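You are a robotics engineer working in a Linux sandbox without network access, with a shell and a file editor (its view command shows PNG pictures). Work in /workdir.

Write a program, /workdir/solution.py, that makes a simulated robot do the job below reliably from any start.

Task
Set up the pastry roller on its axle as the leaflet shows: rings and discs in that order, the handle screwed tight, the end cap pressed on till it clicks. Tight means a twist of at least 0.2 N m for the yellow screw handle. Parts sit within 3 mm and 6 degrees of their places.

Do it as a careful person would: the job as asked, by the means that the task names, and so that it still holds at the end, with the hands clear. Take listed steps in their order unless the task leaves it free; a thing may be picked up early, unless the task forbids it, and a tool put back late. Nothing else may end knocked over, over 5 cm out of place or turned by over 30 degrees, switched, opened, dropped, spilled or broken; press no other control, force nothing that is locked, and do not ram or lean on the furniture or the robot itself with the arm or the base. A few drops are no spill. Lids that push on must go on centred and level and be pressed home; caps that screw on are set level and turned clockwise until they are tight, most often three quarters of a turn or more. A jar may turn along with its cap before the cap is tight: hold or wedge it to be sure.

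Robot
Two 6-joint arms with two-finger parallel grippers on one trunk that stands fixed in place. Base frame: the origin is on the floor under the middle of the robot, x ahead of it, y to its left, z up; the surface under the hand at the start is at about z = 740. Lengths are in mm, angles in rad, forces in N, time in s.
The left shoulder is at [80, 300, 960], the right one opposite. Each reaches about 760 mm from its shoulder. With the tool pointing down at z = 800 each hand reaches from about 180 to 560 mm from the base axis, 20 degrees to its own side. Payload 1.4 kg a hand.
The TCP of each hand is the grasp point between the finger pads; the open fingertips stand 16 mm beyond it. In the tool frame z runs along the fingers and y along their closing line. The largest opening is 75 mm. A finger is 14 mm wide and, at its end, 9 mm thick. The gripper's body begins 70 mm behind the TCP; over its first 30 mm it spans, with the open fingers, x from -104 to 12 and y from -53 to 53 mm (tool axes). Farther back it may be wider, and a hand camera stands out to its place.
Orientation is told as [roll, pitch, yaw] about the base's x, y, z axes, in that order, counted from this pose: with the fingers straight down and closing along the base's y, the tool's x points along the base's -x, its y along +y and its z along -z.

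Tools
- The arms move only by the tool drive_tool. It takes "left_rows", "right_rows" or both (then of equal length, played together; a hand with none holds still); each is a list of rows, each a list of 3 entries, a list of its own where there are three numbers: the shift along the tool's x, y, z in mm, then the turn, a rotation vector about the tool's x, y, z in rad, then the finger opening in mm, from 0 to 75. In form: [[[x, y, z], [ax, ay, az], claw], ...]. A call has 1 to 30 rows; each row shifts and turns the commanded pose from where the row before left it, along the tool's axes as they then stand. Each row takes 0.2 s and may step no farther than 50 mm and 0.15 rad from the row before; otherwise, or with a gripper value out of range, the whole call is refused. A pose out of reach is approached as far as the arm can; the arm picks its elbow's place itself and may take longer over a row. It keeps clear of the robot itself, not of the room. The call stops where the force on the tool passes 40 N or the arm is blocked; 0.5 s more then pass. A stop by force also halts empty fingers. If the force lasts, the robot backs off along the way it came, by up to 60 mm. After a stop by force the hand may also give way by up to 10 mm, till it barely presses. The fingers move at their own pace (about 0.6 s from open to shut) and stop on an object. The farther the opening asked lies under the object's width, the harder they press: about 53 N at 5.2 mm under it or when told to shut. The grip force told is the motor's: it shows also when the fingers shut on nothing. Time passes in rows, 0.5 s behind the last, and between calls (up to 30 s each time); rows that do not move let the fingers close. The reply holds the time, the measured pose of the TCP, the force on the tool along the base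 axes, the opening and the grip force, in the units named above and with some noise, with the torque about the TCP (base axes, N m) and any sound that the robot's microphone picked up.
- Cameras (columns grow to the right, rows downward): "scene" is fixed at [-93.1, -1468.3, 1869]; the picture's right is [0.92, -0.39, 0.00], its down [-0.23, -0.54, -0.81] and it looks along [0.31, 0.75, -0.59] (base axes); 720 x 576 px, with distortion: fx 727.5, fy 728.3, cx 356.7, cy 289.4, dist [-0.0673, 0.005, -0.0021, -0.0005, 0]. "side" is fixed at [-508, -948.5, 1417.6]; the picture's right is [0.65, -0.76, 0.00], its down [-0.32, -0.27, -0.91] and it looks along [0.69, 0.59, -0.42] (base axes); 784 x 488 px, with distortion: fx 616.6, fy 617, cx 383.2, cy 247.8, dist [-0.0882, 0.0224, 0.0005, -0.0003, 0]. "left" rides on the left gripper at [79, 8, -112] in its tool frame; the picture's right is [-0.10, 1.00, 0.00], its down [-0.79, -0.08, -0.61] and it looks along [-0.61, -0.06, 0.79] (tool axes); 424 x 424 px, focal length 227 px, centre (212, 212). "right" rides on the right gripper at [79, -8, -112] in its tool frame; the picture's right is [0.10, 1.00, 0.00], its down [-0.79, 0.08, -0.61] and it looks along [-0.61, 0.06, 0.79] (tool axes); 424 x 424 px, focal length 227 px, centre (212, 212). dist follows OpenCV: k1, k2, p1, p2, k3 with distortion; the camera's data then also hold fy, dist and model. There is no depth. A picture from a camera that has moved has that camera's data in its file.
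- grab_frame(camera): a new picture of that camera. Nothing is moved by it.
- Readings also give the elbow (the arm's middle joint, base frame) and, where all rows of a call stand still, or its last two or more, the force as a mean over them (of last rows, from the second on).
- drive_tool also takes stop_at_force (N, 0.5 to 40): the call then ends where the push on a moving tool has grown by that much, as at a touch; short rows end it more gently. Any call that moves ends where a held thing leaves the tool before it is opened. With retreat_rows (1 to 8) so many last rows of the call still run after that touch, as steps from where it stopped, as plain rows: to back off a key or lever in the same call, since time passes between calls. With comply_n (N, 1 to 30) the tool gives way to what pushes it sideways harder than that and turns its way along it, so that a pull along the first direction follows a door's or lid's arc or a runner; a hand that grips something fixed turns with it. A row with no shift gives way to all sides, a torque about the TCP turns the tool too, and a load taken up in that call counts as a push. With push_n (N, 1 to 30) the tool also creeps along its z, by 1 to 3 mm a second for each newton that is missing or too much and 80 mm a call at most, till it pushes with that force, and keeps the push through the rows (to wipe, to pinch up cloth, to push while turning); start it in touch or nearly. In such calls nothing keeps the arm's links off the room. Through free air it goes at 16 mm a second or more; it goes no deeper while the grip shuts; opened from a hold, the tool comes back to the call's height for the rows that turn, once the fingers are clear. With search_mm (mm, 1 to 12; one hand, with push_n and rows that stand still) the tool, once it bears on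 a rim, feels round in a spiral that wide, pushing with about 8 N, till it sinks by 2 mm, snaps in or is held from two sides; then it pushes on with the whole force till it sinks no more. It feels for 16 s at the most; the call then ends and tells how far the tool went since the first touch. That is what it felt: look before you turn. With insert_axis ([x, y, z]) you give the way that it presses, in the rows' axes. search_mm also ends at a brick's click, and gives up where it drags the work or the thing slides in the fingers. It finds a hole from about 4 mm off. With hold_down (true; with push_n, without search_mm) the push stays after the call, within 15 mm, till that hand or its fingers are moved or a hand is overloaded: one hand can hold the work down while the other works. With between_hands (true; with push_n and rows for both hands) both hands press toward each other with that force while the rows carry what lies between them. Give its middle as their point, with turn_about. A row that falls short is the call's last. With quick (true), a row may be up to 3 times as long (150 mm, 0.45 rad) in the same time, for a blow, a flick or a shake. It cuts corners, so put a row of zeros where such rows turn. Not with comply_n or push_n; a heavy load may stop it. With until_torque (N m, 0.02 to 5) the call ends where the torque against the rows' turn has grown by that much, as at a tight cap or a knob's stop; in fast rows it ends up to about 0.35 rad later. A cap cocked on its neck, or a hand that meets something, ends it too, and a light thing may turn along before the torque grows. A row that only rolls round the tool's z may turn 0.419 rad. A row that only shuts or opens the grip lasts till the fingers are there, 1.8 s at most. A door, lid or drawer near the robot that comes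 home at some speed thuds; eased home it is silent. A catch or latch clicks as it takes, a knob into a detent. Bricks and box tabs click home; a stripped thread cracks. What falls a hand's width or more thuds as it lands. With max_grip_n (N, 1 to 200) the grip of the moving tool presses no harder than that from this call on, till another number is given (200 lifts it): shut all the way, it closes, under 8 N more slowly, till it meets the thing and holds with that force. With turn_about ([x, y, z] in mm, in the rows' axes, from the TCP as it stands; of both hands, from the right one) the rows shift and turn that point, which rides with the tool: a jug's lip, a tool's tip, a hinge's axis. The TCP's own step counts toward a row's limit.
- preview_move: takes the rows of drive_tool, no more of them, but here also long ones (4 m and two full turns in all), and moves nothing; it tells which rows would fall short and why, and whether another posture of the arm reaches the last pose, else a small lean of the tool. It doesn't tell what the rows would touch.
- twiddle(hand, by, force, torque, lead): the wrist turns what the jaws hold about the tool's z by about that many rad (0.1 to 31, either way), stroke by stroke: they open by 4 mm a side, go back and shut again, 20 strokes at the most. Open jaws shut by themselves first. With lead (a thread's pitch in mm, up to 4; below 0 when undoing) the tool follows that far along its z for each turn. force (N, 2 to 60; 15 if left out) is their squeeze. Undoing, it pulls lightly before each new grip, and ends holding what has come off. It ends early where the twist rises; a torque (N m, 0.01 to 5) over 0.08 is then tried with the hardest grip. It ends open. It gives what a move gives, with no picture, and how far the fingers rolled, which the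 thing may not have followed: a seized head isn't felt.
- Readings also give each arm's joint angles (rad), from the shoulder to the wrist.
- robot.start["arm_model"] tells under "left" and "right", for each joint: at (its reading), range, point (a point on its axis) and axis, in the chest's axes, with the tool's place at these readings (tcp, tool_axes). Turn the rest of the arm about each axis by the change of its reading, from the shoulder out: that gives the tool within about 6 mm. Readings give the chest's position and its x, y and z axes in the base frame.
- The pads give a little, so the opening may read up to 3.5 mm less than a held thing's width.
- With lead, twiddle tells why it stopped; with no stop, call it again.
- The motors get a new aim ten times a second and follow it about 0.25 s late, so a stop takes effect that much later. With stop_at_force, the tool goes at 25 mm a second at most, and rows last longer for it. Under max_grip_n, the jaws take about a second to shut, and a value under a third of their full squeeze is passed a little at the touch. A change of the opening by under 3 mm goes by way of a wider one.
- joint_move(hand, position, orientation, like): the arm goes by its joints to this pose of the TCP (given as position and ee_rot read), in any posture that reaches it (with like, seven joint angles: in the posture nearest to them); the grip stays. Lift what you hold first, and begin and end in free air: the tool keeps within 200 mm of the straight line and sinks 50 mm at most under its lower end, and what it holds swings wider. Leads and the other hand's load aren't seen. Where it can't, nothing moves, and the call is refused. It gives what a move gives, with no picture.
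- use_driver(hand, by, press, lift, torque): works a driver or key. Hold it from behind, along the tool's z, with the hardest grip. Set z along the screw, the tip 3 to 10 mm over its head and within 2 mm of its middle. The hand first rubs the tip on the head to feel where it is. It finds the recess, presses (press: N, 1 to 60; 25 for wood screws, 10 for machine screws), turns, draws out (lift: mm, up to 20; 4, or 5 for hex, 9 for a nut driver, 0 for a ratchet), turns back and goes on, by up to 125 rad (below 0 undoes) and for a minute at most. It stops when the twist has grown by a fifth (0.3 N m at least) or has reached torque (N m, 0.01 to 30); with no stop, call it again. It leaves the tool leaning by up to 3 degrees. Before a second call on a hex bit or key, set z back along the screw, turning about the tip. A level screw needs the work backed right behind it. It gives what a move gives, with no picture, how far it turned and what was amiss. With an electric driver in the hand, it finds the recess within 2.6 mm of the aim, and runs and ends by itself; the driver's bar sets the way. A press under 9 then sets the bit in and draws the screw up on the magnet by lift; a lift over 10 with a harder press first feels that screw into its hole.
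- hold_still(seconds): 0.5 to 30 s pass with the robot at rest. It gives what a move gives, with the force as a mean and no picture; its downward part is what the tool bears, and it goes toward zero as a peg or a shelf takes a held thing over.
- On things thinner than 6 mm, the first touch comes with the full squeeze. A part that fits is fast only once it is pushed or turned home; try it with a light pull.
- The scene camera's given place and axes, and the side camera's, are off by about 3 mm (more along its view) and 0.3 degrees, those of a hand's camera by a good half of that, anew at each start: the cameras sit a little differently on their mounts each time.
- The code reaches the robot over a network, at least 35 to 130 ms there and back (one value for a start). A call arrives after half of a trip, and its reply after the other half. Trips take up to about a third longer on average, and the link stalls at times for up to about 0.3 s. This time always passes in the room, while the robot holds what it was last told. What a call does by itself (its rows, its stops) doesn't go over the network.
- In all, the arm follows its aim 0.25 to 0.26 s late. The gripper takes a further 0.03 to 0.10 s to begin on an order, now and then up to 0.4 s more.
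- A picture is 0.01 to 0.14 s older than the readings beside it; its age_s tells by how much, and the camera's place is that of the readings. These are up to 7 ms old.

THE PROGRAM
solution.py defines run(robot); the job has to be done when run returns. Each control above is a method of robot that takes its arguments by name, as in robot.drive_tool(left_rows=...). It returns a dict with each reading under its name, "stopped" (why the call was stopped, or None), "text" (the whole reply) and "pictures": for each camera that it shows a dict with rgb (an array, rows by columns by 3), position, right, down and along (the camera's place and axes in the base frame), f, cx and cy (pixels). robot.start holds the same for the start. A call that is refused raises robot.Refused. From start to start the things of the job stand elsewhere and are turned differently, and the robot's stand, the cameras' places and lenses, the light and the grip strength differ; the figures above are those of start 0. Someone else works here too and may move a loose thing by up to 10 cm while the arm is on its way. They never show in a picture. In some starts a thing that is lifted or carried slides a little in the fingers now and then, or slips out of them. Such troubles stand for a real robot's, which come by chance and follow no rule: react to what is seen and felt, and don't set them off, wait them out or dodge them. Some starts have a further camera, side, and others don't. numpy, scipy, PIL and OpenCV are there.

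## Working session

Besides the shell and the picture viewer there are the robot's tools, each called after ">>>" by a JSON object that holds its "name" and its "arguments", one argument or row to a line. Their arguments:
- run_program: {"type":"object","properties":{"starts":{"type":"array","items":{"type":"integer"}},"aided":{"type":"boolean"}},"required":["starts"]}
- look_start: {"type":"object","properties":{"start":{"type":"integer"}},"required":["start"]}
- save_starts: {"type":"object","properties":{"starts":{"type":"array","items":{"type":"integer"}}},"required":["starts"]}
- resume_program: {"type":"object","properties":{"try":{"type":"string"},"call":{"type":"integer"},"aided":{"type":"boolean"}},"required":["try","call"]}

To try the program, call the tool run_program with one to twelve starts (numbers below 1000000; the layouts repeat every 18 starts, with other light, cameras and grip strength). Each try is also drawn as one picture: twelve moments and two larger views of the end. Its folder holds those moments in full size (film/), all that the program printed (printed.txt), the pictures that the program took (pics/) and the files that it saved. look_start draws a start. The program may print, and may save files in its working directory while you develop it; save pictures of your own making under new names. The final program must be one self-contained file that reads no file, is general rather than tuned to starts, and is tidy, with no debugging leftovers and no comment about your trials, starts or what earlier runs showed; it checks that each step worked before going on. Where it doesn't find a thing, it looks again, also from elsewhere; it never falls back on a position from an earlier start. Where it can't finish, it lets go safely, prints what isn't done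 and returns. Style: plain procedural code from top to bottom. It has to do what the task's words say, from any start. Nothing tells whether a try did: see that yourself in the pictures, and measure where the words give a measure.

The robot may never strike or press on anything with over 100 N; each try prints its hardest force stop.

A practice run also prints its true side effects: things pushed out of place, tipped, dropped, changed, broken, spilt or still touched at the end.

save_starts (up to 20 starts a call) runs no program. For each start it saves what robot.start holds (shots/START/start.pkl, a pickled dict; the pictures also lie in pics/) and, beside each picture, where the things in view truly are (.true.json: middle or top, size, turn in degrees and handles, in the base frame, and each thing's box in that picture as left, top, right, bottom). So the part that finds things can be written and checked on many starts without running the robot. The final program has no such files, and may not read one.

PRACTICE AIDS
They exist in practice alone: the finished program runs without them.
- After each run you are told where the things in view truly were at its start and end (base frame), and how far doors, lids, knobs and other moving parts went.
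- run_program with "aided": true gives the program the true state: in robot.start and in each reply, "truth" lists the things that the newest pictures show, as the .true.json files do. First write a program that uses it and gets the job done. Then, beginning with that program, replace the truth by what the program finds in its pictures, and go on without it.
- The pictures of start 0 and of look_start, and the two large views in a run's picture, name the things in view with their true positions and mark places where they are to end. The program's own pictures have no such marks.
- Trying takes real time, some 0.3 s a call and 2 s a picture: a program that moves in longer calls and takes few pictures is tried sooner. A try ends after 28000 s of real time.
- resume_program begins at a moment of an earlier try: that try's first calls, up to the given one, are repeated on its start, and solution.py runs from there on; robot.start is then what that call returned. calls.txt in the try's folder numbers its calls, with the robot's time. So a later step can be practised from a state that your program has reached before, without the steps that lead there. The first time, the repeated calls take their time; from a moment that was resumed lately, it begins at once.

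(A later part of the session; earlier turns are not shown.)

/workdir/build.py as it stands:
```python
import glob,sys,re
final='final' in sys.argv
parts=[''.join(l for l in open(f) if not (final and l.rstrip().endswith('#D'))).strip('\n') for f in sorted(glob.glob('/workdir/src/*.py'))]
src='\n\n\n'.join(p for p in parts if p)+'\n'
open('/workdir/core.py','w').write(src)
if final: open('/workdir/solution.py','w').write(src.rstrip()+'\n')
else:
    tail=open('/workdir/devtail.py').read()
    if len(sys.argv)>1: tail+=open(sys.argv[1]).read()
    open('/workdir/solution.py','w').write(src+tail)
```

>>> {"name": "run_program", "arguments": {
  "starts": [182,920,938,956,974,923,925,943],
  "aided": true
}}

```text
start 182: the program ran to its end; ended at 840 s after 405 calls; force stops 0; side effects: none; picture: runs/043_start182/film.png
truly, at the start (base frame, mm): white guide ring middle [455.0, -4.0, 761.0], turned -40.0 degrees; yellow fluted disc middle [268.0, 42.0, 761.0], turned -40.0 degrees; orange ribbed ring middle [716.0, -43.0, 749.0], turned -180.0 degrees; yellow fluted disc middle [389.0, 52.0, 761.0], turned -40.0 degrees; green dotted ring middle [631.0, -115.0, 749.0], turned -90.0 degrees; yellow fluted disc middle [510.0, 62.0, 761.0], turned -40.0 degrees; blue grooved ring middle [520.0, 187.0, 749.0], turned -17.0 degrees; yellow fluted disc middle [333.0, -14.0, 761.0], turned -40.0 degrees; white guide ring middle [380.0, 173.0, 761.0], turned -40.0 degrees; yellow screw handle middle [416.0, 293.0, 772.0], turned 58.0 degrees; black end cap middle [513.0, -174.0, 749.0], turned -75.0 degrees; brown cocoa cookie middle [257.0, 436.0, 757.0], turned -45.0 degrees; yellow pineapple cookie middle [304.0, 389.0, 757.0], turned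 -45.0 degrees; yellow pineapple cookie middle [211.0, 389.0, 757.0], turned -45.0 degrees; white sugar cookie middle [164.0, 342.0, 757.0], turned -45.0 degrees; roller axle middle [509.0, -102.0, 844.0], turned -45.0 degrees
truly, at the end (base frame, mm): white guide ring middle [509.0, -102.0, 923.0], turned -33.0 degrees; yellow fluted disc middle [509.0, -102.0, 885.0], turned -107.0 degrees; orange ribbed ring middle [509.0, -102.0, 843.0], turned 170.0 degrees; yellow fluted disc middle [509.0, -101.0, 829.0], turned -34.0 degrees; green dotted ring middle [509.0, -102.0, 871.0], turned -89.0 degrees; yellow fluted disc middle [509.0, -102.0, 913.0], turned -18.0 degrees; blue grooved ring middle [509.0, -102.0, 899.0], turned -38.0 degrees; yellow fluted disc middle [509.0, -102.0, 857.0], turned -84.0 degrees; white guide ring middle [509.0, -102.0, 819.0], turned -97.0 degrees; yellow screw handle middle [509.0, -102.0, 960.0], turned 59.0 degrees; black end cap middle [509.0, -102.0, 992.0], turned -137.0 degrees; brown cocoa cookie middle [257.0, 436.0, 757.0], turned -45.0 degrees; yellow pineapple cookie middle [211.0, 389.0, 757.0], turned -45.0 degrees; yellow pineapple cookie middle [304.0, 389.0, 757.0], turned -45.0 degrees; white sugar cookie middle [164.0, 342.0, 757.0], turned -45.0 degrees; leaflet middle [275.0, 696.0, 873.0], turned -45.0 degrees
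The roller is set up.

start 920: the program ran to its end; ended at 1101 s after 546 calls; force stops 0; side effects: none; picture: runs/043_start920/film.png
truly, at the start (base frame, mm): white guide ring middle [455.0, -4.0, 761.0], turned -40.0 degrees; yellow fluted disc middle [268.0, 42.0, 761.0], turned -40.0 degrees; orange ribbed ring middle [716.0, -43.0, 749.0], turned -180.0 degrees; yellow fluted disc middle [389.0, 52.0, 761.0], turned -40.0 degrees; green dotted ring middle [631.0, -115.0, 749.0], turned -90.0 degrees; yellow fluted disc middle [510.0, 61.0, 761.0], turned -40.0 degrees; blue grooved ring middle [520.0, 187.0, 749.0], turned -17.0 degrees; yellow fluted disc middle [333.0, -14.0, 761.0], turned -40.0 degrees; white guide ring middle [380.0, 173.0, 761.0], turned -40.0 degrees; yellow screw handle middle [417.0, 292.0, 772.0], turned 58.0 degrees; black end cap middle [513.0, -174.0, 749.0], turned -75.0 degrees; brown cocoa cookie middle [257.0, 436.0, 757.0], turned -45.0 degrees; yellow pineapple cookie middle [304.0, 389.0, 757.0], turned -45.0 degrees; yellow pineapple cookie middle [211.0, 389.0, 757.0], turned -45.0 degrees; white sugar cookie middle [164.0, 342.0, 757.0], turned -45.0 degrees; leaflet middle [275.0, 696.0, 873.0], turned -45.0 degrees
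truly, at the end (base frame, mm): white guide ring middle [509.0, -102.0, 923.0], turned -39.0 degrees; yellow fluted disc middle [509.0, -102.0, 885.0], turned -116.0 degrees; orange ribbed ring middle [509.0, -102.0, 843.0], turned 173.0 degrees; yellow fluted disc middle [509.0, -102.0, 857.0], turned -49.0 degrees; green dotted ring middle [509.0, -102.0, 871.0], turned -94.0 degrees; yellow fluted disc middle [509.0, -102.0, 829.0], turned -24.0 degrees; blue grooved ring middle [509.0, -102.0, 899.0], turned -49.0 degrees; yellow fluted disc middle [509.0, -102.0, 913.0], turned -51.0 degrees; white guide ring middle [509.0, -102.0, 819.0], turned -80.0 degrees; yellow screw handle middle [509.0, -102.0, 960.0], turned -40.0 degrees; black end cap middle [509.0, -102.0, 992.0], turned -137.0 degrees; brown cocoa cookie middle [257.0, 436.0, 757.0], turned -45.0 degrees; yellow pineapple cookie middle [211.0, 389.0, 757.0], turned -45.0 degrees; yellow pineapple cookie middle [304.0, 389.0, 757.0], turned -45.0 degrees; white sugar cookie middle [164.0, 342.0, 757.0], turned -45.0 degrees; leaflet middle [275.0, 696.0, 873.0], turned -45.0 degrees
The roller is set up.

start 938: the program ran to its end; ended at 1095 s after 543 calls; force stops 0; side effects: none; picture: runs/043_start938/film.png
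truly, at the start (base frame, mm): white guide ring middle [455.0, -4.0, 761.0], turned -40.0 degrees; yellow fluted disc middle [268.0, 42.0, 761.0], turned -40.0 degrees; orange ribbed ring middle [716.0, -43.0, 749.0], turned -180.0 degrees; yellow fluted disc middle [389.0, 52.0, 761.0], turned -40.0 degrees; green dotted ring middle [631.0, -115.0, 749.0], turned -90.0 degrees; yellow fluted disc middle [510.0, 61.0, 761.0], turned -40.0 degrees; blue grooved ring middle [520.0, 187.0, 749.0], turned -17.0 degrees; yellow fluted disc middle [333.0, -14.0, 761.0], turned -40.0 degrees; white guide ring middle [380.0, 173.0, 761.0], turned -40.0 degrees; yellow screw handle middle [417.0, 292.0, 772.0], turned 58.0 degrees; black end cap middle [513.0, -174.0, 749.0], turned -75.0 degrees; brown cocoa cookie middle [257.0, 436.0, 757.0], turned -45.0 degrees; yellow pineapple cookie middle [304.0, 389.0, 757.0], turned -45.0 degrees; yellow pineapple cookie middle [211.0, 389.0, 757.0], turned -45.0 degrees; white sugar cookie middle [164.0, 342.0, 757.0], turned -45.0 degrees; leaflet middle [275.0, 696.0, 873.0], turned -45.0 degrees
truly, at the end (base frame, mm): white guide ring middle [509.0, -102.0, 819.0], turned -67.0 degrees; yellow fluted disc middle [509.0, -102.0, 885.0], turned -119.0 degrees; orange ribbed ring middle [509.0, -102.0, 843.0], turned 170.0 degrees; yellow fluted disc middle [509.0, -102.0, 913.0], turned -58.0 degrees; green dotted ring middle [509.0, -102.0, 871.0], turned -97.0 degrees; yellow fluted disc middle [509.0, -102.0, 829.0], turned -22.0 degrees; blue grooved ring middle [509.0, -102.0, 899.0], turned -53.0 degrees; yellow fluted disc middle [509.0, -102.0, 857.0], turned -55.0 degrees; white guide ring middle [509.0,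 -101.0, 923.0], turned -113.0 degrees; yellow screw handle middle [509.0, -102.0, 960.0], turned -12.0 degrees; black end cap middle [509.0, -102.0, 993.0], turned -126.0 degrees; brown cocoa cookie middle [257.0, 436.0, 757.0], turned -45.0 degrees; yellow pineapple cookie middle [211.0, 389.0, 757.0], turned -45.0 degrees; yellow pineapple cookie middle [304.0, 389.0, 757.0], turned -45.0 degrees; white sugar cookie middle [164.0, 342.0, 757.0], turned -45.0 degrees; leaflet middle [275.0, 696.0, 873.0], turned -45.0 degrees
The roller is set up.

start 956: the program ran to its end; ended at 1126 s after 559 calls; force stops 0; side effects: none; picture: runs/043_start956/film.png
truly, at the start (base frame, mm): white guide ring middle [455.0, -4.0, 761.0], turned -40.0 degrees; yellow fluted disc middle [268.0, 42.0, 761.0], turned -40.0 degrees; orange ribbed ring middle [716.0, -43.0, 749.0], turned -180.0 degrees; yellow fluted disc middle [389.0, 52.0, 761.0], turned -40.0 degrees; green dotted ring middle [631.0, -115.0, 749.0], turned -90.0 degrees; yellow fluted disc middle [510.0, 62.0, 761.0], turned -40.0 degrees; blue grooved ring middle [520.0, 187.0, 749.0], turned -17.0 degrees; yellow fluted disc middle [333.0, -14.0, 761.0], turned -40.0 degrees; white guide ring middle [380.0, 173.0, 761.0], turned -40.0 degrees; yellow screw handle middle [416.0, 293.0, 772.0], turned 58.0 degrees; black end cap middle [513.0, -174.0, 749.0], turned -75.0 degrees; brown cocoa cookie middle [257.0, 436.0, 757.0], turned -45.0 degrees; yellow pineapple cookie middle [304.0, 389.0, 757.0], turned -45.0 degrees; yellow pineapple cookie middle [211.0, 389.0, 757.0], turned -45.0 degrees; white sugar cookie middle [164.0, 342.0, 757.0], turned -45.0 degrees;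 roller axle middle [509.0, -102.0, 844.0], turned -45.0 degrees
truly, at the end (base frame, mm): white guide ring middle [509.0, -102.0, 923.0], turned -31.0 degrees; yellow fluted disc middle [509.0, -102.0, 885.0], turned -116.0 degrees; orange ribbed ring middle [509.0, -101.0, 843.0], turned 167.0 degrees; yellow fluted disc middle [509.0, -102.0, 913.0], turned -51.0 degrees; green dotted ring middle [509.0, -102.0, 871.0], turned -137.0 degrees; yellow fluted disc middle [509.0, -101.0, 857.0], turned -91.0 degrees; blue grooved ring middle [509.0, -102.0, 899.0], turned -51.0 degrees; yellow fluted disc middle [509.0, -101.0, 829.0], turned -55.0 degrees; white guide ring middle [509.0, -101.0, 819.0], turned -105.0 degrees; yellow screw handle middle [509.0, -102.0, 960.0], turned -36.0 degrees; black end cap middle [509.0, -102.0, 992.0], turned -137.0 degrees; brown cocoa cookie middle [257.0, 436.0, 757.0], turned -45.0 degrees; yellow pineapple cookie middle [211.0, 389.0, 757.0], turned -45.0 degrees; yellow pineapple cookie middle [304.0, 389.0, 757.0], turned -45.0 degrees; white sugar cookie middle [164.0, 342.0, 757.0], turned -45.0 degrees; leaflet middle [275.0, 696.0, 873.0], turned -45.0 degrees
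The roller is set up.

start 974: the program ran to its end; ended at 978 s after 443 calls; force stops 0; side effects: none; picture: runs/043_start974/film.png
truly, at the start (base frame, mm): white guide ring middle [455.0, -4.0, 761.0], turned -40.0 degrees; yellow fluted disc middle [268.0, 42.0, 761.0], turned -40.0 degrees; orange ribbed ring middle [716.0, -43.0, 749.0], turned -180.0 degrees; yellow fluted disc middle [389.0, 52.0, 761.0], turned -40.0 degrees; green dotted ring middle [631.0, -115.0, 749.0], turned -90.0 degrees; yellow fluted disc middle [510.0, 62.0, 761.0], turned -40.0 degrees; blue grooved ring middle [520.0, 187.0, 749.0], turned -17.0 degrees; yellow fluted disc middle [333.0, -14.0, 761.0], turned -40.0 degrees; white guide ring middle [380.0, 173.0, 761.0], turned -40.0 degrees; yellow screw handle middle [416.0, 293.0, 772.0], turned 58.0 degrees; black end cap middle [513.0, -174.0, 749.0], turned -75.0 degrees; wooden peg board middle [389.0, 52.0, 751.0], turned -40.0 degrees; yellow pineapple cookie middle [164.0, 249.0, 757.0], turned -45.0 degrees; brown cocoa cookie middle [211.0, 296.0, 757.0], turned -45.0 degrees; brown cocoa cookie middle [117.0, 202.0, 757.0], turned -45.0 degrees; roller axle middle [509.0, -102.0, 844.0], turned -45.0 degrees
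truly, at the end (base frame, mm): white guide ring middle [509.0, -102.0, 923.0], turned -39.0 degrees; yellow fluted disc middle [509.0, -102.0, 885.0], turned -116.0 degrees; orange ribbed ring middle [509.0, -102.0, 843.0], turned -179.0 degrees; yellow fluted disc middle [509.0, -102.0, 829.0], turned -54.0 degrees; green dotted ring middle [509.0, -102.0, 871.0], turned -98.0 degrees; yellow fluted disc middle [509.0, -102.0, 913.0], turned -92.0 degrees; blue grooved ring middle [509.0, -102.0, 899.0], turned -49.0 degrees; yellow fluted disc middle [509.0, -102.0, 857.0], turned -55.0 degrees; white guide ring middle [509.0, -102.0, 819.0], turned -76.0 degrees; yellow screw handle middle [509.0, -102.0, 960.0], turned 58.0 degrees; black end cap middle [509.0, -102.0, 992.0], turned -137.0 degrees; brown cocoa cookie middle [257.0, 436.0, 757.0], turned -45.0 degrees; yellow pineapple cookie middle [211.0, 389.0, 757.0], turned -45.0 degrees; yellow pineapple cookie middle [304.0, 389.0, 757.0], turned -45.0 degrees; white sugar cookie middle [164.0, 342.0, 757.0], turned -45.0 degrees; leaflet middle [275.0, 696.0, 873.0], turned -45.0 degrees
The roller is set up.

start 923: the program ran to its end; ended at 1155 s after 533 calls; force stops 0; side effects: none; picture: runs/043_start923/film.png
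truly, at the start (base frame, mm): white guide ring middle [427.0, 0.0, 761.0], turned -45.0 degrees; yellow fluted disc middle [244.0, 61.0, 761.0], turned -45.0 degrees; orange ribbed ring middle [449.0, -141.0, 749.0], turned -163.0 degrees; yellow fluted disc middle [366.0, 61.0, 761.0], turned -45.0 degrees; green dotted ring middle [672.0, -44.0, 749.0], turned 24.0 degrees; yellow fluted disc middle [487.0, 61.0, 761.0], turned -45.0 degrees; blue grooved ring middle [564.0, 22.0, 749.0], turned 110.0 degrees; yellow fluted disc middle [305.0, 0.0, 761.0], turned -45.0 degrees; white guide ring middle [365.0, 183.0, 761.0], turned -45.0 degrees; yellow screw handle middle [599.0, -91.0, 772.0], turned -43.0 degrees; black end cap middle [547.0, 220.0, 749.0], turned -137.0 degrees; wooden peg board middle [366.0, 61.0, 751.0], turned -45.0 degrees; yellow pineapple cookie middle [164.0, 249.0, 757.0], turned -45.0 degrees; brown cocoa cookie middle [211.0, 296.0, 757.0], turned -45.0 degrees; brown cocoa cookie middle [117.0, 202.0, 757.0], turned -45.0 degrees; long cookie tray middle [187.0, 319.0, 744.0], turned -45.0 degrees
truly, at the end (base frame, mm): white guide ring middle [509.0, -102.0, 923.0], turned -33.0 degrees; yellow fluted disc middle [509.0, -102.0, 913.0], turned -92.0 degrees; orange ribbed ring middle [509.0, -102.0, 843.0], turned 179.0 degrees; yellow fluted disc middle [509.0, -102.0, 857.0], turned -24.0 degrees; green dotted ring middle [509.0, -102.0, 871.0], turned 20.0 degrees; yellow fluted disc middle [509.0, -102.0, 885.0], turned -89.0 degrees; blue grooved ring middle [509.0, -102.0, 899.0], turned 95.0 degrees; yellow fluted disc middle [509.0, -102.0, 829.0], turned -85.0 degrees; white guide ring middle [509.0, -102.0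, 819.0], turned -109.0 degrees; yellow screw handle middle [509.0, -102.0, 960.0], turned -60.0 degrees; black end cap middle [509.0, -102.0, 992.0], turned -169.0 degrees; brown cocoa cookie middle [257.0, 436.0, 757.0], turned -45.0 degrees; yellow pineapple cookie middle [211.0, 389.0, 757.0], turned -45.0 degrees; yellow pineapple cookie middle [304.0, 389.0, 757.0], turned -45.0 degrees; white sugar cookie middle [164.0, 342.0, 757.0], turned -45.0 degrees; leaflet middle [275.0, 696.0, 873.0], turned -45.0 degrees
The roller is set up.

start 925: the program ran to its end; ended at 1159 s after 559 calls; force stops 0; side effects: none; picture: runs/043_start925/film.png
truly, at the start (base frame, mm): white guide ring middle [479.0, -29.0, 761.0], turned -48.0 degrees; yellow fluted disc middle [300.0, 41.0, 761.0], turned -48.0 degrees; orange ribbed ring middle [710.0, -29.0, 749.0], turned 80.0 degrees; yellow fluted disc middle [421.0, 35.0, 761.0], turned -48.0 degrees; green dotted ring middle [581.0, -67.0, 749.0], turned 28.0 degrees; yellow fluted disc middle [542.0, 28.0, 761.0], turned -48.0 degrees; blue grooved ring middle [286.0, 166.0, 749.0], turned -138.0 degrees; yellow fluted disc middle [357.0, -23.0, 761.0], turned -48.0 degrees; white guide ring middle [427.0, 156.0, 761.0], turned -48.0 degrees; yellow screw handle middle [564.0, 201.0, 772.0], turned -72.0 degrees; black end cap middle [523.0, -252.0, 749.0], turned -42.0 degrees; brown cocoa cookie middle [293.0, 400.0, 757.0], turned -45.0 degrees; yellow pineapple cookie middle [246.0, 354.0, 757.0], turned -45.0 degrees; leaflet middle [310.0, 661.0, 873.0], turned -45.0 degrees; yellow pineapple cookie middle [339.0, 354.0, 757.0], turned -45.0 degrees; white sugar cookie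 middle [199.0, 307.0, 757.0], turned -45.0 degrees
truly, at the end (base frame, mm): white guide ring middle [545.0, -137.0, 923.0], turned -33.0 degrees; yellow fluted disc middle [544.0, -136.0, 829.0], turned -120.0 degrees; orange ribbed ring middle [544.0, -136.0, 843.0], turned 60.0 degrees; yellow fluted disc middle [545.0, -137.0, 913.0], turned -56.0 degrees; green dotted ring middle [545.0, -137.0, 871.0], turned 27.0 degrees; yellow fluted disc middle [544.0, -136.0, 857.0], turned -31.0 degrees; blue grooved ring middle [544.0, -137.0, 899.0], turned 170.0 degrees; yellow fluted disc middle [544.0, -137.0, 885.0], turned -100.0 degrees; white guide ring middle [545.0, -136.0, 819.0], turned -75.0 degrees; yellow screw handle middle [544.0, -137.0, 960.0], turned -86.0 degrees; black end cap middle [544.0, -137.0, 992.0], turned -28.0 degrees; leaflet middle [310.0, 661.0, 873.0], turned -45.0 degrees; brown cocoa cookie middle [293.0, 400.0, 757.0], turned -45.0 degrees; yellow pineapple cookie middle [246.0, 354.0, 757.0], turned -45.0 degrees; red divider strip middle [113.0, 570.0, 760.0], turned -45.0 degrees; red divider strip middle [89.0, 546.0, 760.0], turned -45.0 degrees
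The roller is set up.

start 943: the program ran to its end; ended at 1144 s after 590 calls; force stops 0; side effects: none; picture: runs/043_start943/film.png
truly, at the start (base frame, mm): white guide ring middle [479.0, -29.0, 761.0], turned -48.0 degrees; yellow fluted disc middle [300.0, 41.0, 761.0], turned -48.0 degrees; orange ribbed ring middle [710.0, -29.0, 749.0], turned 80.0 degrees; yellow fluted disc middle [421.0, 35.0, 761.0], turned -48.0 degrees; green dotted ring middle [581.0, -67.0, 749.0], turned 28.0 degrees; yellow fluted disc middle [542.0, 28.0, 761.0], turned -48.0 degrees; blue grooved ring middle [286.0, 166.0, 749.0], turned -138.0 degrees; yellow fluted disc middle [357.0, -23.0, 761.0], turned -48.0 degrees; white guide ring middle [427.0, 156.0, 761.0], turned -48.0 degrees; yellow screw handle middle [564.0, 201.0, 772.0], turned -72.0 degrees; black end cap middle [523.0, -252.0, 749.0], turned -42.0 degrees; brown cocoa cookie middle [293.0, 400.0, 757.0], turned -45.0 degrees; yellow pineapple cookie middle [246.0, 354.0, 757.0], turned -45.0 degrees; leaflet middle [310.0, 661.0, 873.0], turned -45.0 degrees; yellow pineapple cookie middle [339.0, 354.0, 757.0], turned -45.0 degrees; white sugar cookie middle [199.0, 307.0, 757.0], turned -45.0 degrees
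truly, at the end (base frame, mm): white guide ring middle [544.0, -136.0, 819.0], turned -35.0 degrees; yellow fluted disc middle [544.0, -137.0, 885.0], turned -118.0 degrees; orange ribbed ring middle [545.0, -137.0, 843.0], turned 82.0 degrees; yellow fluted disc middle [544.0, -137.0, 913.0], turned -94.0 degrees; green dotted ring middle [545.0, -137.0, 871.0], turned 20.0 degrees; yellow fluted disc middle [545.0, -137.0, 829.0], turned -28.0 degrees; blue grooved ring middle [544.0, -137.0, 899.0], turned 173.0 degrees; yellow fluted disc middle [544.0, -137.0, 857.0], turned -55.0 degrees; white guide ring middle [544.0, -137.0, 923.0], turned -70.0 degrees; yellow screw handle middle [544.0, -137.0, 960.0], turned -63.0 degrees; black end cap middle [544.0, -137.0, 993.0], turned -28.0 degrees; leaflet middle [310.0, 661.0, 873.0], turned -45.0 degrees; brown cocoa cookie middle [293.0, 400.0, 757.0], turned -45.0 degrees; yellow pineapple cookie middle [246.0, 354.0, 757.0], turned -45.0 degrees; red divider strip middle [113.0, 570.0, 760.0], turned -45.0 degrees; red divider strip middle [89.0, 546.0, 760.0], turned -45.0 degrees
The roller is set up.
```

```bash
cd /workdir; cp final_041.py solution.py; python3 ev.py 043; for d in runs/043_*; do echo == $d; awk '/^DRAG/{p=1} /^PLAN/{p=0} p' $d/say.txt | grep -E "DRAG|hooked|drawn|seen|NOTE|NO WAY" | cut -c1-150; done
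```

```text
043_start182 wR dR DRAG <87 seen 8mm 0.78> oR dR gR dR bR dR wR hR sp8.4 thr-8 sp8.5 T0.33 T0.57 cR snap15 | call 405 real 1343 cpu 173.
043_start920 SEARCH-handle wR dR DRAG DRAG <117 seen 11mm 0.89> oL <138 axle [-2.  2.  2.] 0.82> dR dR <150 gripoff 3mm 0.00rad 0.90> gR dR bL bL dR dR wR hL hL sp7.2 thr-8 sp6.6 T0.24 T0.45 cR cR <528 gripoff 0mm 0.01rad 0.49> snap15 | call 546 real 1797 cpu 236.
043_start923 hR* <46 slid 5mm 0.00rad 0.91> wR dR oR dR DRAG DRAG <187 seen 15mm 0.16> SEARCH-green DRAG <198 seen 14mm 0.89> gL dL bL dL* dR dR wR hR sp7.5 thr-6 sp7.2 T0.23 T0.53 <477 axle [ 2.  2. -2.] 0.82> cL cL h h h h snap20 | call 533 real 1778 cpu 311.
043_start925 gR* wR dR DRAG oR dR gR dR bR dR wR hR <263 no room> hL* hL sp6.5 thr-7 sp5.2 T0.33 T0.61 cR cR snap15 | call 559 real 1745 cpu 231.
043_start938 wR dR DRAG DRAG oL <138 axle [-3.  1.  2.] 0.83> dR dR gR dR s bL bL dR dR wR hL hL h sp5.9 thr-8 sp6.8 T0.44 cR cR <526 gripoff 0mm 0.02rad 0.57> snap15 | call 543 real 1805 cpu 242.
043_start943 gR* wR s dR DRAG DRAG <133 seen 13mm 0.57> oR oR dR <169 gripoff 3mm 0.04rad 0.89> gR dR bR dR wR hL hL sp8.0 thr-9 sp6.1 T0.39 cR cR snap15 | call 590 real 1776 cpu 250.
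043_start956 SEARCH-orange wR dR DRAG DRAG <110 seen 1mm 0.62> oL s <144 axle [-1.  1.  3.] 0.84> dL gR gR <178 seen 3mm 0.02> gR <187 gripoff 7mm 0.04rad 0.87> dR bL bL s dR dR wR hL hL sp7.7 thr-7 sp4.8 T0.22 T0.41 cR cR <543 gripoff 0mm 0.00rad 0.58> snap15 | call 559 real 1771 cpu 242.
043_start974 wR dR DRAG DRAG <114 seen 7mm 0.82> oL <134 axle [-1.  2.  2.] 0.76> dR dR gR dR bL bL dL wR wR hR h h sp8.7 thr-6 sp8.0 T0.34 T0.62 <413 axle [2. 2. 0.] 0.93> cR snap15 | call 443 real 1573 cpu 244.
== runs/043_start182
DRAG right [721.01 -50.73 740.  ] [-40.45 -29.39   0.  ] [ 0.49  0.7  -0.52] -0.3706376208876685
  seen orange [720.79 -50.23 740.  ] [-0.22  0.5   0.  ] [0. 0. 1.] 0.76 True [0.75 0.44 0.76]
  hooked [5.53 2.16 9.05] [-5.5 -1.7  5.5]
  drawn [ 7.19  4.35 10.29] [3.7 2.  1.9]
  seen orange [687.22 -76.01 740.  ] [6.88 3.61 0.  ] [0. 0. 1.] 0.78 True [0.62 0.37 0.78]
== runs/043_start920
DRAG left [713.66 -45.53 740.  ] [-80.9   58.78   0.  ] [ 0.56 -0.68 -0.47] 0.6908612832890189
DRAG left [711.32 -46.39 740.  ] [-80.9   58.78   0.  ] [ 0.6  -0.6  -0.52] 0.6674791435023824
  seen orange [711.38 -45.34 740.  ] [0.07 1.05 0.  ] [0. 0. 1.] 0.92 True [0.81 0.47 0.92]
  hooked [ 3.95 -1.41  8.52] [ 2.2 -0.7  2.7]
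  drawn [11.82 -5.61  8.5 ] [ 3.1 -1.3  2.3]
  seen orange [639.88   7.43 740.  ] [ 9.4  -6.01  0.  ] [0. 0. 1.] 0.89 True [0.83 0.52 0.89]
== runs/043_start923
DRAG left [679.78 -48.87 740.  ] [-44.08  60.68   0.  ] [ 0.5  -0.65 -0.57] 0.35632009804546017
DRAG left [680.81 -48.91 740.  ] [-44.08  60.68   0.  ] [ 0.54 -0.57 -0.62] 0.11705891049104704
  seen green [684.29 -52.24 740.  ] [ 3.48 -3.33  0.  ] [0. 0. 1.] 0.79 True [0.72 0.36 0.79]
  hooked [ 4.51 -2.54  7.4 ] [-2.6  1.2  5. ]
  drawn [ 4.04 -6.22 -9.14] [ 2.4 -2.3 -0.5]
  seen green [647.29  -4.97 740.  ] [  7.08 -13.4    0.  ] [0. 0. 1.] 0.16 True [ 0.02 -0.2   0.16]
DRAG left [692.53 -52.9  740.  ] [-44.08  60.68   0.  ] [ 0.5  -0.65 -0.57] 0.35632009804546017
  seen green [691.83 -51.87 740.  ] [-0.7   1.03  0.  ] [0. 0. 1.] 0.81 True [0.89 0.45 0.81]
  hooked [ 5.14 -3.16  8.77] [-5.5  2.6  4.9]
  drawn [12.01 -7.97  9.74] [ 4.1 -2.9  2.3]
  seen green [658.94   0.83 740.  ] [11.2  -7.97  0.  ] [0. 0. 1.] 0.89 True [0.97 0.53 0.89]
== runs/043_start925
DRAG right [713.04 -36.96 740.  ] [-58.78  80.9    0.  ] [ 0.75  0.22 -0.62] -0.533945983371388
  seen orange [713.03 -36.51 740.  ] [-0.02  0.45  0.  ] [0. 0. 1.] 0.96 True [0.96 0.47 0.96]
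  hooked [4.64 3.31 7.5 ] [-4.9 -2.3  4.1]
  drawn [9.31 2.7  7.53] [1.5 0.3 3.2]
  seen orange [657.97  45.17 740.  ] [3.72 0.78 0.  ] [0. 0. 1.] 0.87 True [0.83 0.46 0.87]
== runs/043_start938
DRAG left [716.3  -29.88 740.  ] [-80.9   58.78   0.  ] [ 0.55 -0.65 -0.52] 0.6674791435023824
DRAG left [717.16 -33.27 740.  ] [-80.9   58.78   0.  ] [ 0.5  -0.73 -0.47] 0.6908612832890189
  seen orange [717.69 -27.88 740.  ] [0.53 5.39 0.  ] [0. 0. 1.] 0.83 True [0.77 0.39 0.83]
  hooked [ 3.48 -2.52  5.88] [-5.5  3.2  4.2]
  drawn [ 7.92 -5.07  7.59] [ 2.9 -0.9  1.6]
  seen orange [638.12  27.   740.  ] [ 1.33 -3.89  0.  ] [0. 0. 1.] 0.82 True [0.81 0.5  0.82]
== runs/043_start943
DRAG left [706.58 -36.31 740.  ] [-100.    0.    0.] [ 0.61 -0.6  -0.52] 0.5808298554875
DRAG left [709.67 -35.21 740.  ] [-100.    0.    0.] [ 0.61 -0.6  -0.52] 0.5808298554875
  seen orange [707.42 -32.73 740.  ] [-2.25  2.48  0.  ] [0. 0. 1.] 0.92 True [0.81 0.45 0.92]
  hooked [ 4.56 -2.12  9.11] [-4.3  1.7  5.1]
  drawn [ 9.33 -2.18  9.48] [ 4.  -2.   1.4]
  seen orange [620.06 -36.59 740.  ] [12.64 -3.87  0.  ] [0. 0. 1.] 0.57 True [0.32 0.67 0.92]
== runs/043_start956
DRAG left [712.65 -58.08 740.  ] [-44.08  60.68   0.  ] [ 0.61 -0.63 -0.47] 0.6908612832890189
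DRAG left [712.18 -60.65 740.  ] [-58.78  80.9    0.  ] [ 0.47 -0.74 -0.47] 0.6908612832890189
  seen orange [713.08 -60.97 740.  ] [ 0.9  -0.33  0.  ] [0. 0. 1.] 0.62 True [0.75 0.44 0.62]
  hooked [ 4.53 -0.66  8.7 ] [-4.2  2.8  4.4]
  drawn [ 5.51 -5.7   9.64] [ 2.1 -1.7  1.2]
  seen orange [654.26  14.86 740.  ] [-0.04 -5.07  0.  ] [0. 0. 1.] 0.73 True [0.72 0.51 0.73]
== runs/043_start974
DRAG left [719.68 -38.56 740.  ] [-60.68  44.08   0.  ] [ 0.57 -0.68 -0.47] 0.6908612832890189
DRAG left [719.68 -38.56 740.  ] [-60.68  44.08   0.  ] [ 0.61 -0.6  -0.52] 0.6674791435023824
  seen orange [721.73 -36.11 740.  ] [2.05 2.45 0.  ] [0. 0. 1.] 0.86 True [0.8  0.46 0.86]
  hooked [ 4.9  -1.5   7.25] [-3.6  2.4  4.3]
  drawn [ 6.86 -6.16  9.07] [ 3.5 -1.8  1.2]
  seen orange [664.26   1.9  740.  ] [ 3.21 -6.07  0.  ] [0. 0. 1.] 0.82 True [0.8  0.49 0.82]
```

```bash
cd /workdir && cp -r src src_043 && python3 build.py final && cp solution.py final_043.py && wc -l solution.py && awk 'length>120' solution.py | wc -l; grep -nE "say\(|#D|_save|truth|open\(|pickle|dbg|_tb" solution.py; python3 -c "import solution; print('ok')"; diff final_041.py final_043.py
```

```text
1962 solution.py
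0
ok
1549,1550c1549,1553
< def room_on_table(places, skip=None):
<     """How far these places on the table lie from anything else."""
---
> def room_on_table(kind, places, skip=None):
>     """How far a part at these places on the table would lie from anything else, and from falling off.
> 
>     Pictures do not tell the table's top from its side, so only the span of the things found on it is trusted.
>     """
1554c1557,1559
<     return np.min(room, 0)
---
>     span = cv2.convexHull(np.float32(np.vstack([world["first posts"], posts()])[:, :2]))
>     inside = np.array([cv2.pointPolygonTest(span, place[:2].tolist(), True) for place in places])
>     return np.minimum(np.min(room, 0) - RADIUS[kind], inside + 8)
1563c1568
<     for places in (free_places(kind), table[room_on_table(table) > RADIUS[kind] + 25]):
---
>     for places in (free_places(kind), table[room_on_table(kind, table) > 25]):
1618,1619c1623,1624
<     """Whether a part can slide this far over the table without meeting anything."""
<     return room_on_table(part["p"] + np.linspace(0.2, 1, 9)[:, None] * pull, part).min() > RADIUS[part["kind"]] + 3
---
>     """Whether a part can slide this far over the table without meeting anything or nearing the edge."""
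>     return room_on_table(part["kind"], part["p"] + np.linspace(0.2, 1, 9)[:, None] * pull, part).min() > 3
1632,1633c1637,1638
<     turn, tilt, roll = (grid.ravel() for grid in np.meshgrid(np.arange(-1.2, 1.3, 0.15), np.arange(0.3, 1.1, 0.08),
<                                                              np.arange(-0.6, 0.7, 0.15)))
---
>     turn, tilt, roll = (grid.ravel() for grid in np.meshgrid(np.arange(-1.2, 1.3, 0.1), np.arange(0.3, 1.1, 0.06),
>                                                              np.arange(-1.05, 1.1, 0.15)))
1934a1940
>     world["first posts"] = posts()
```

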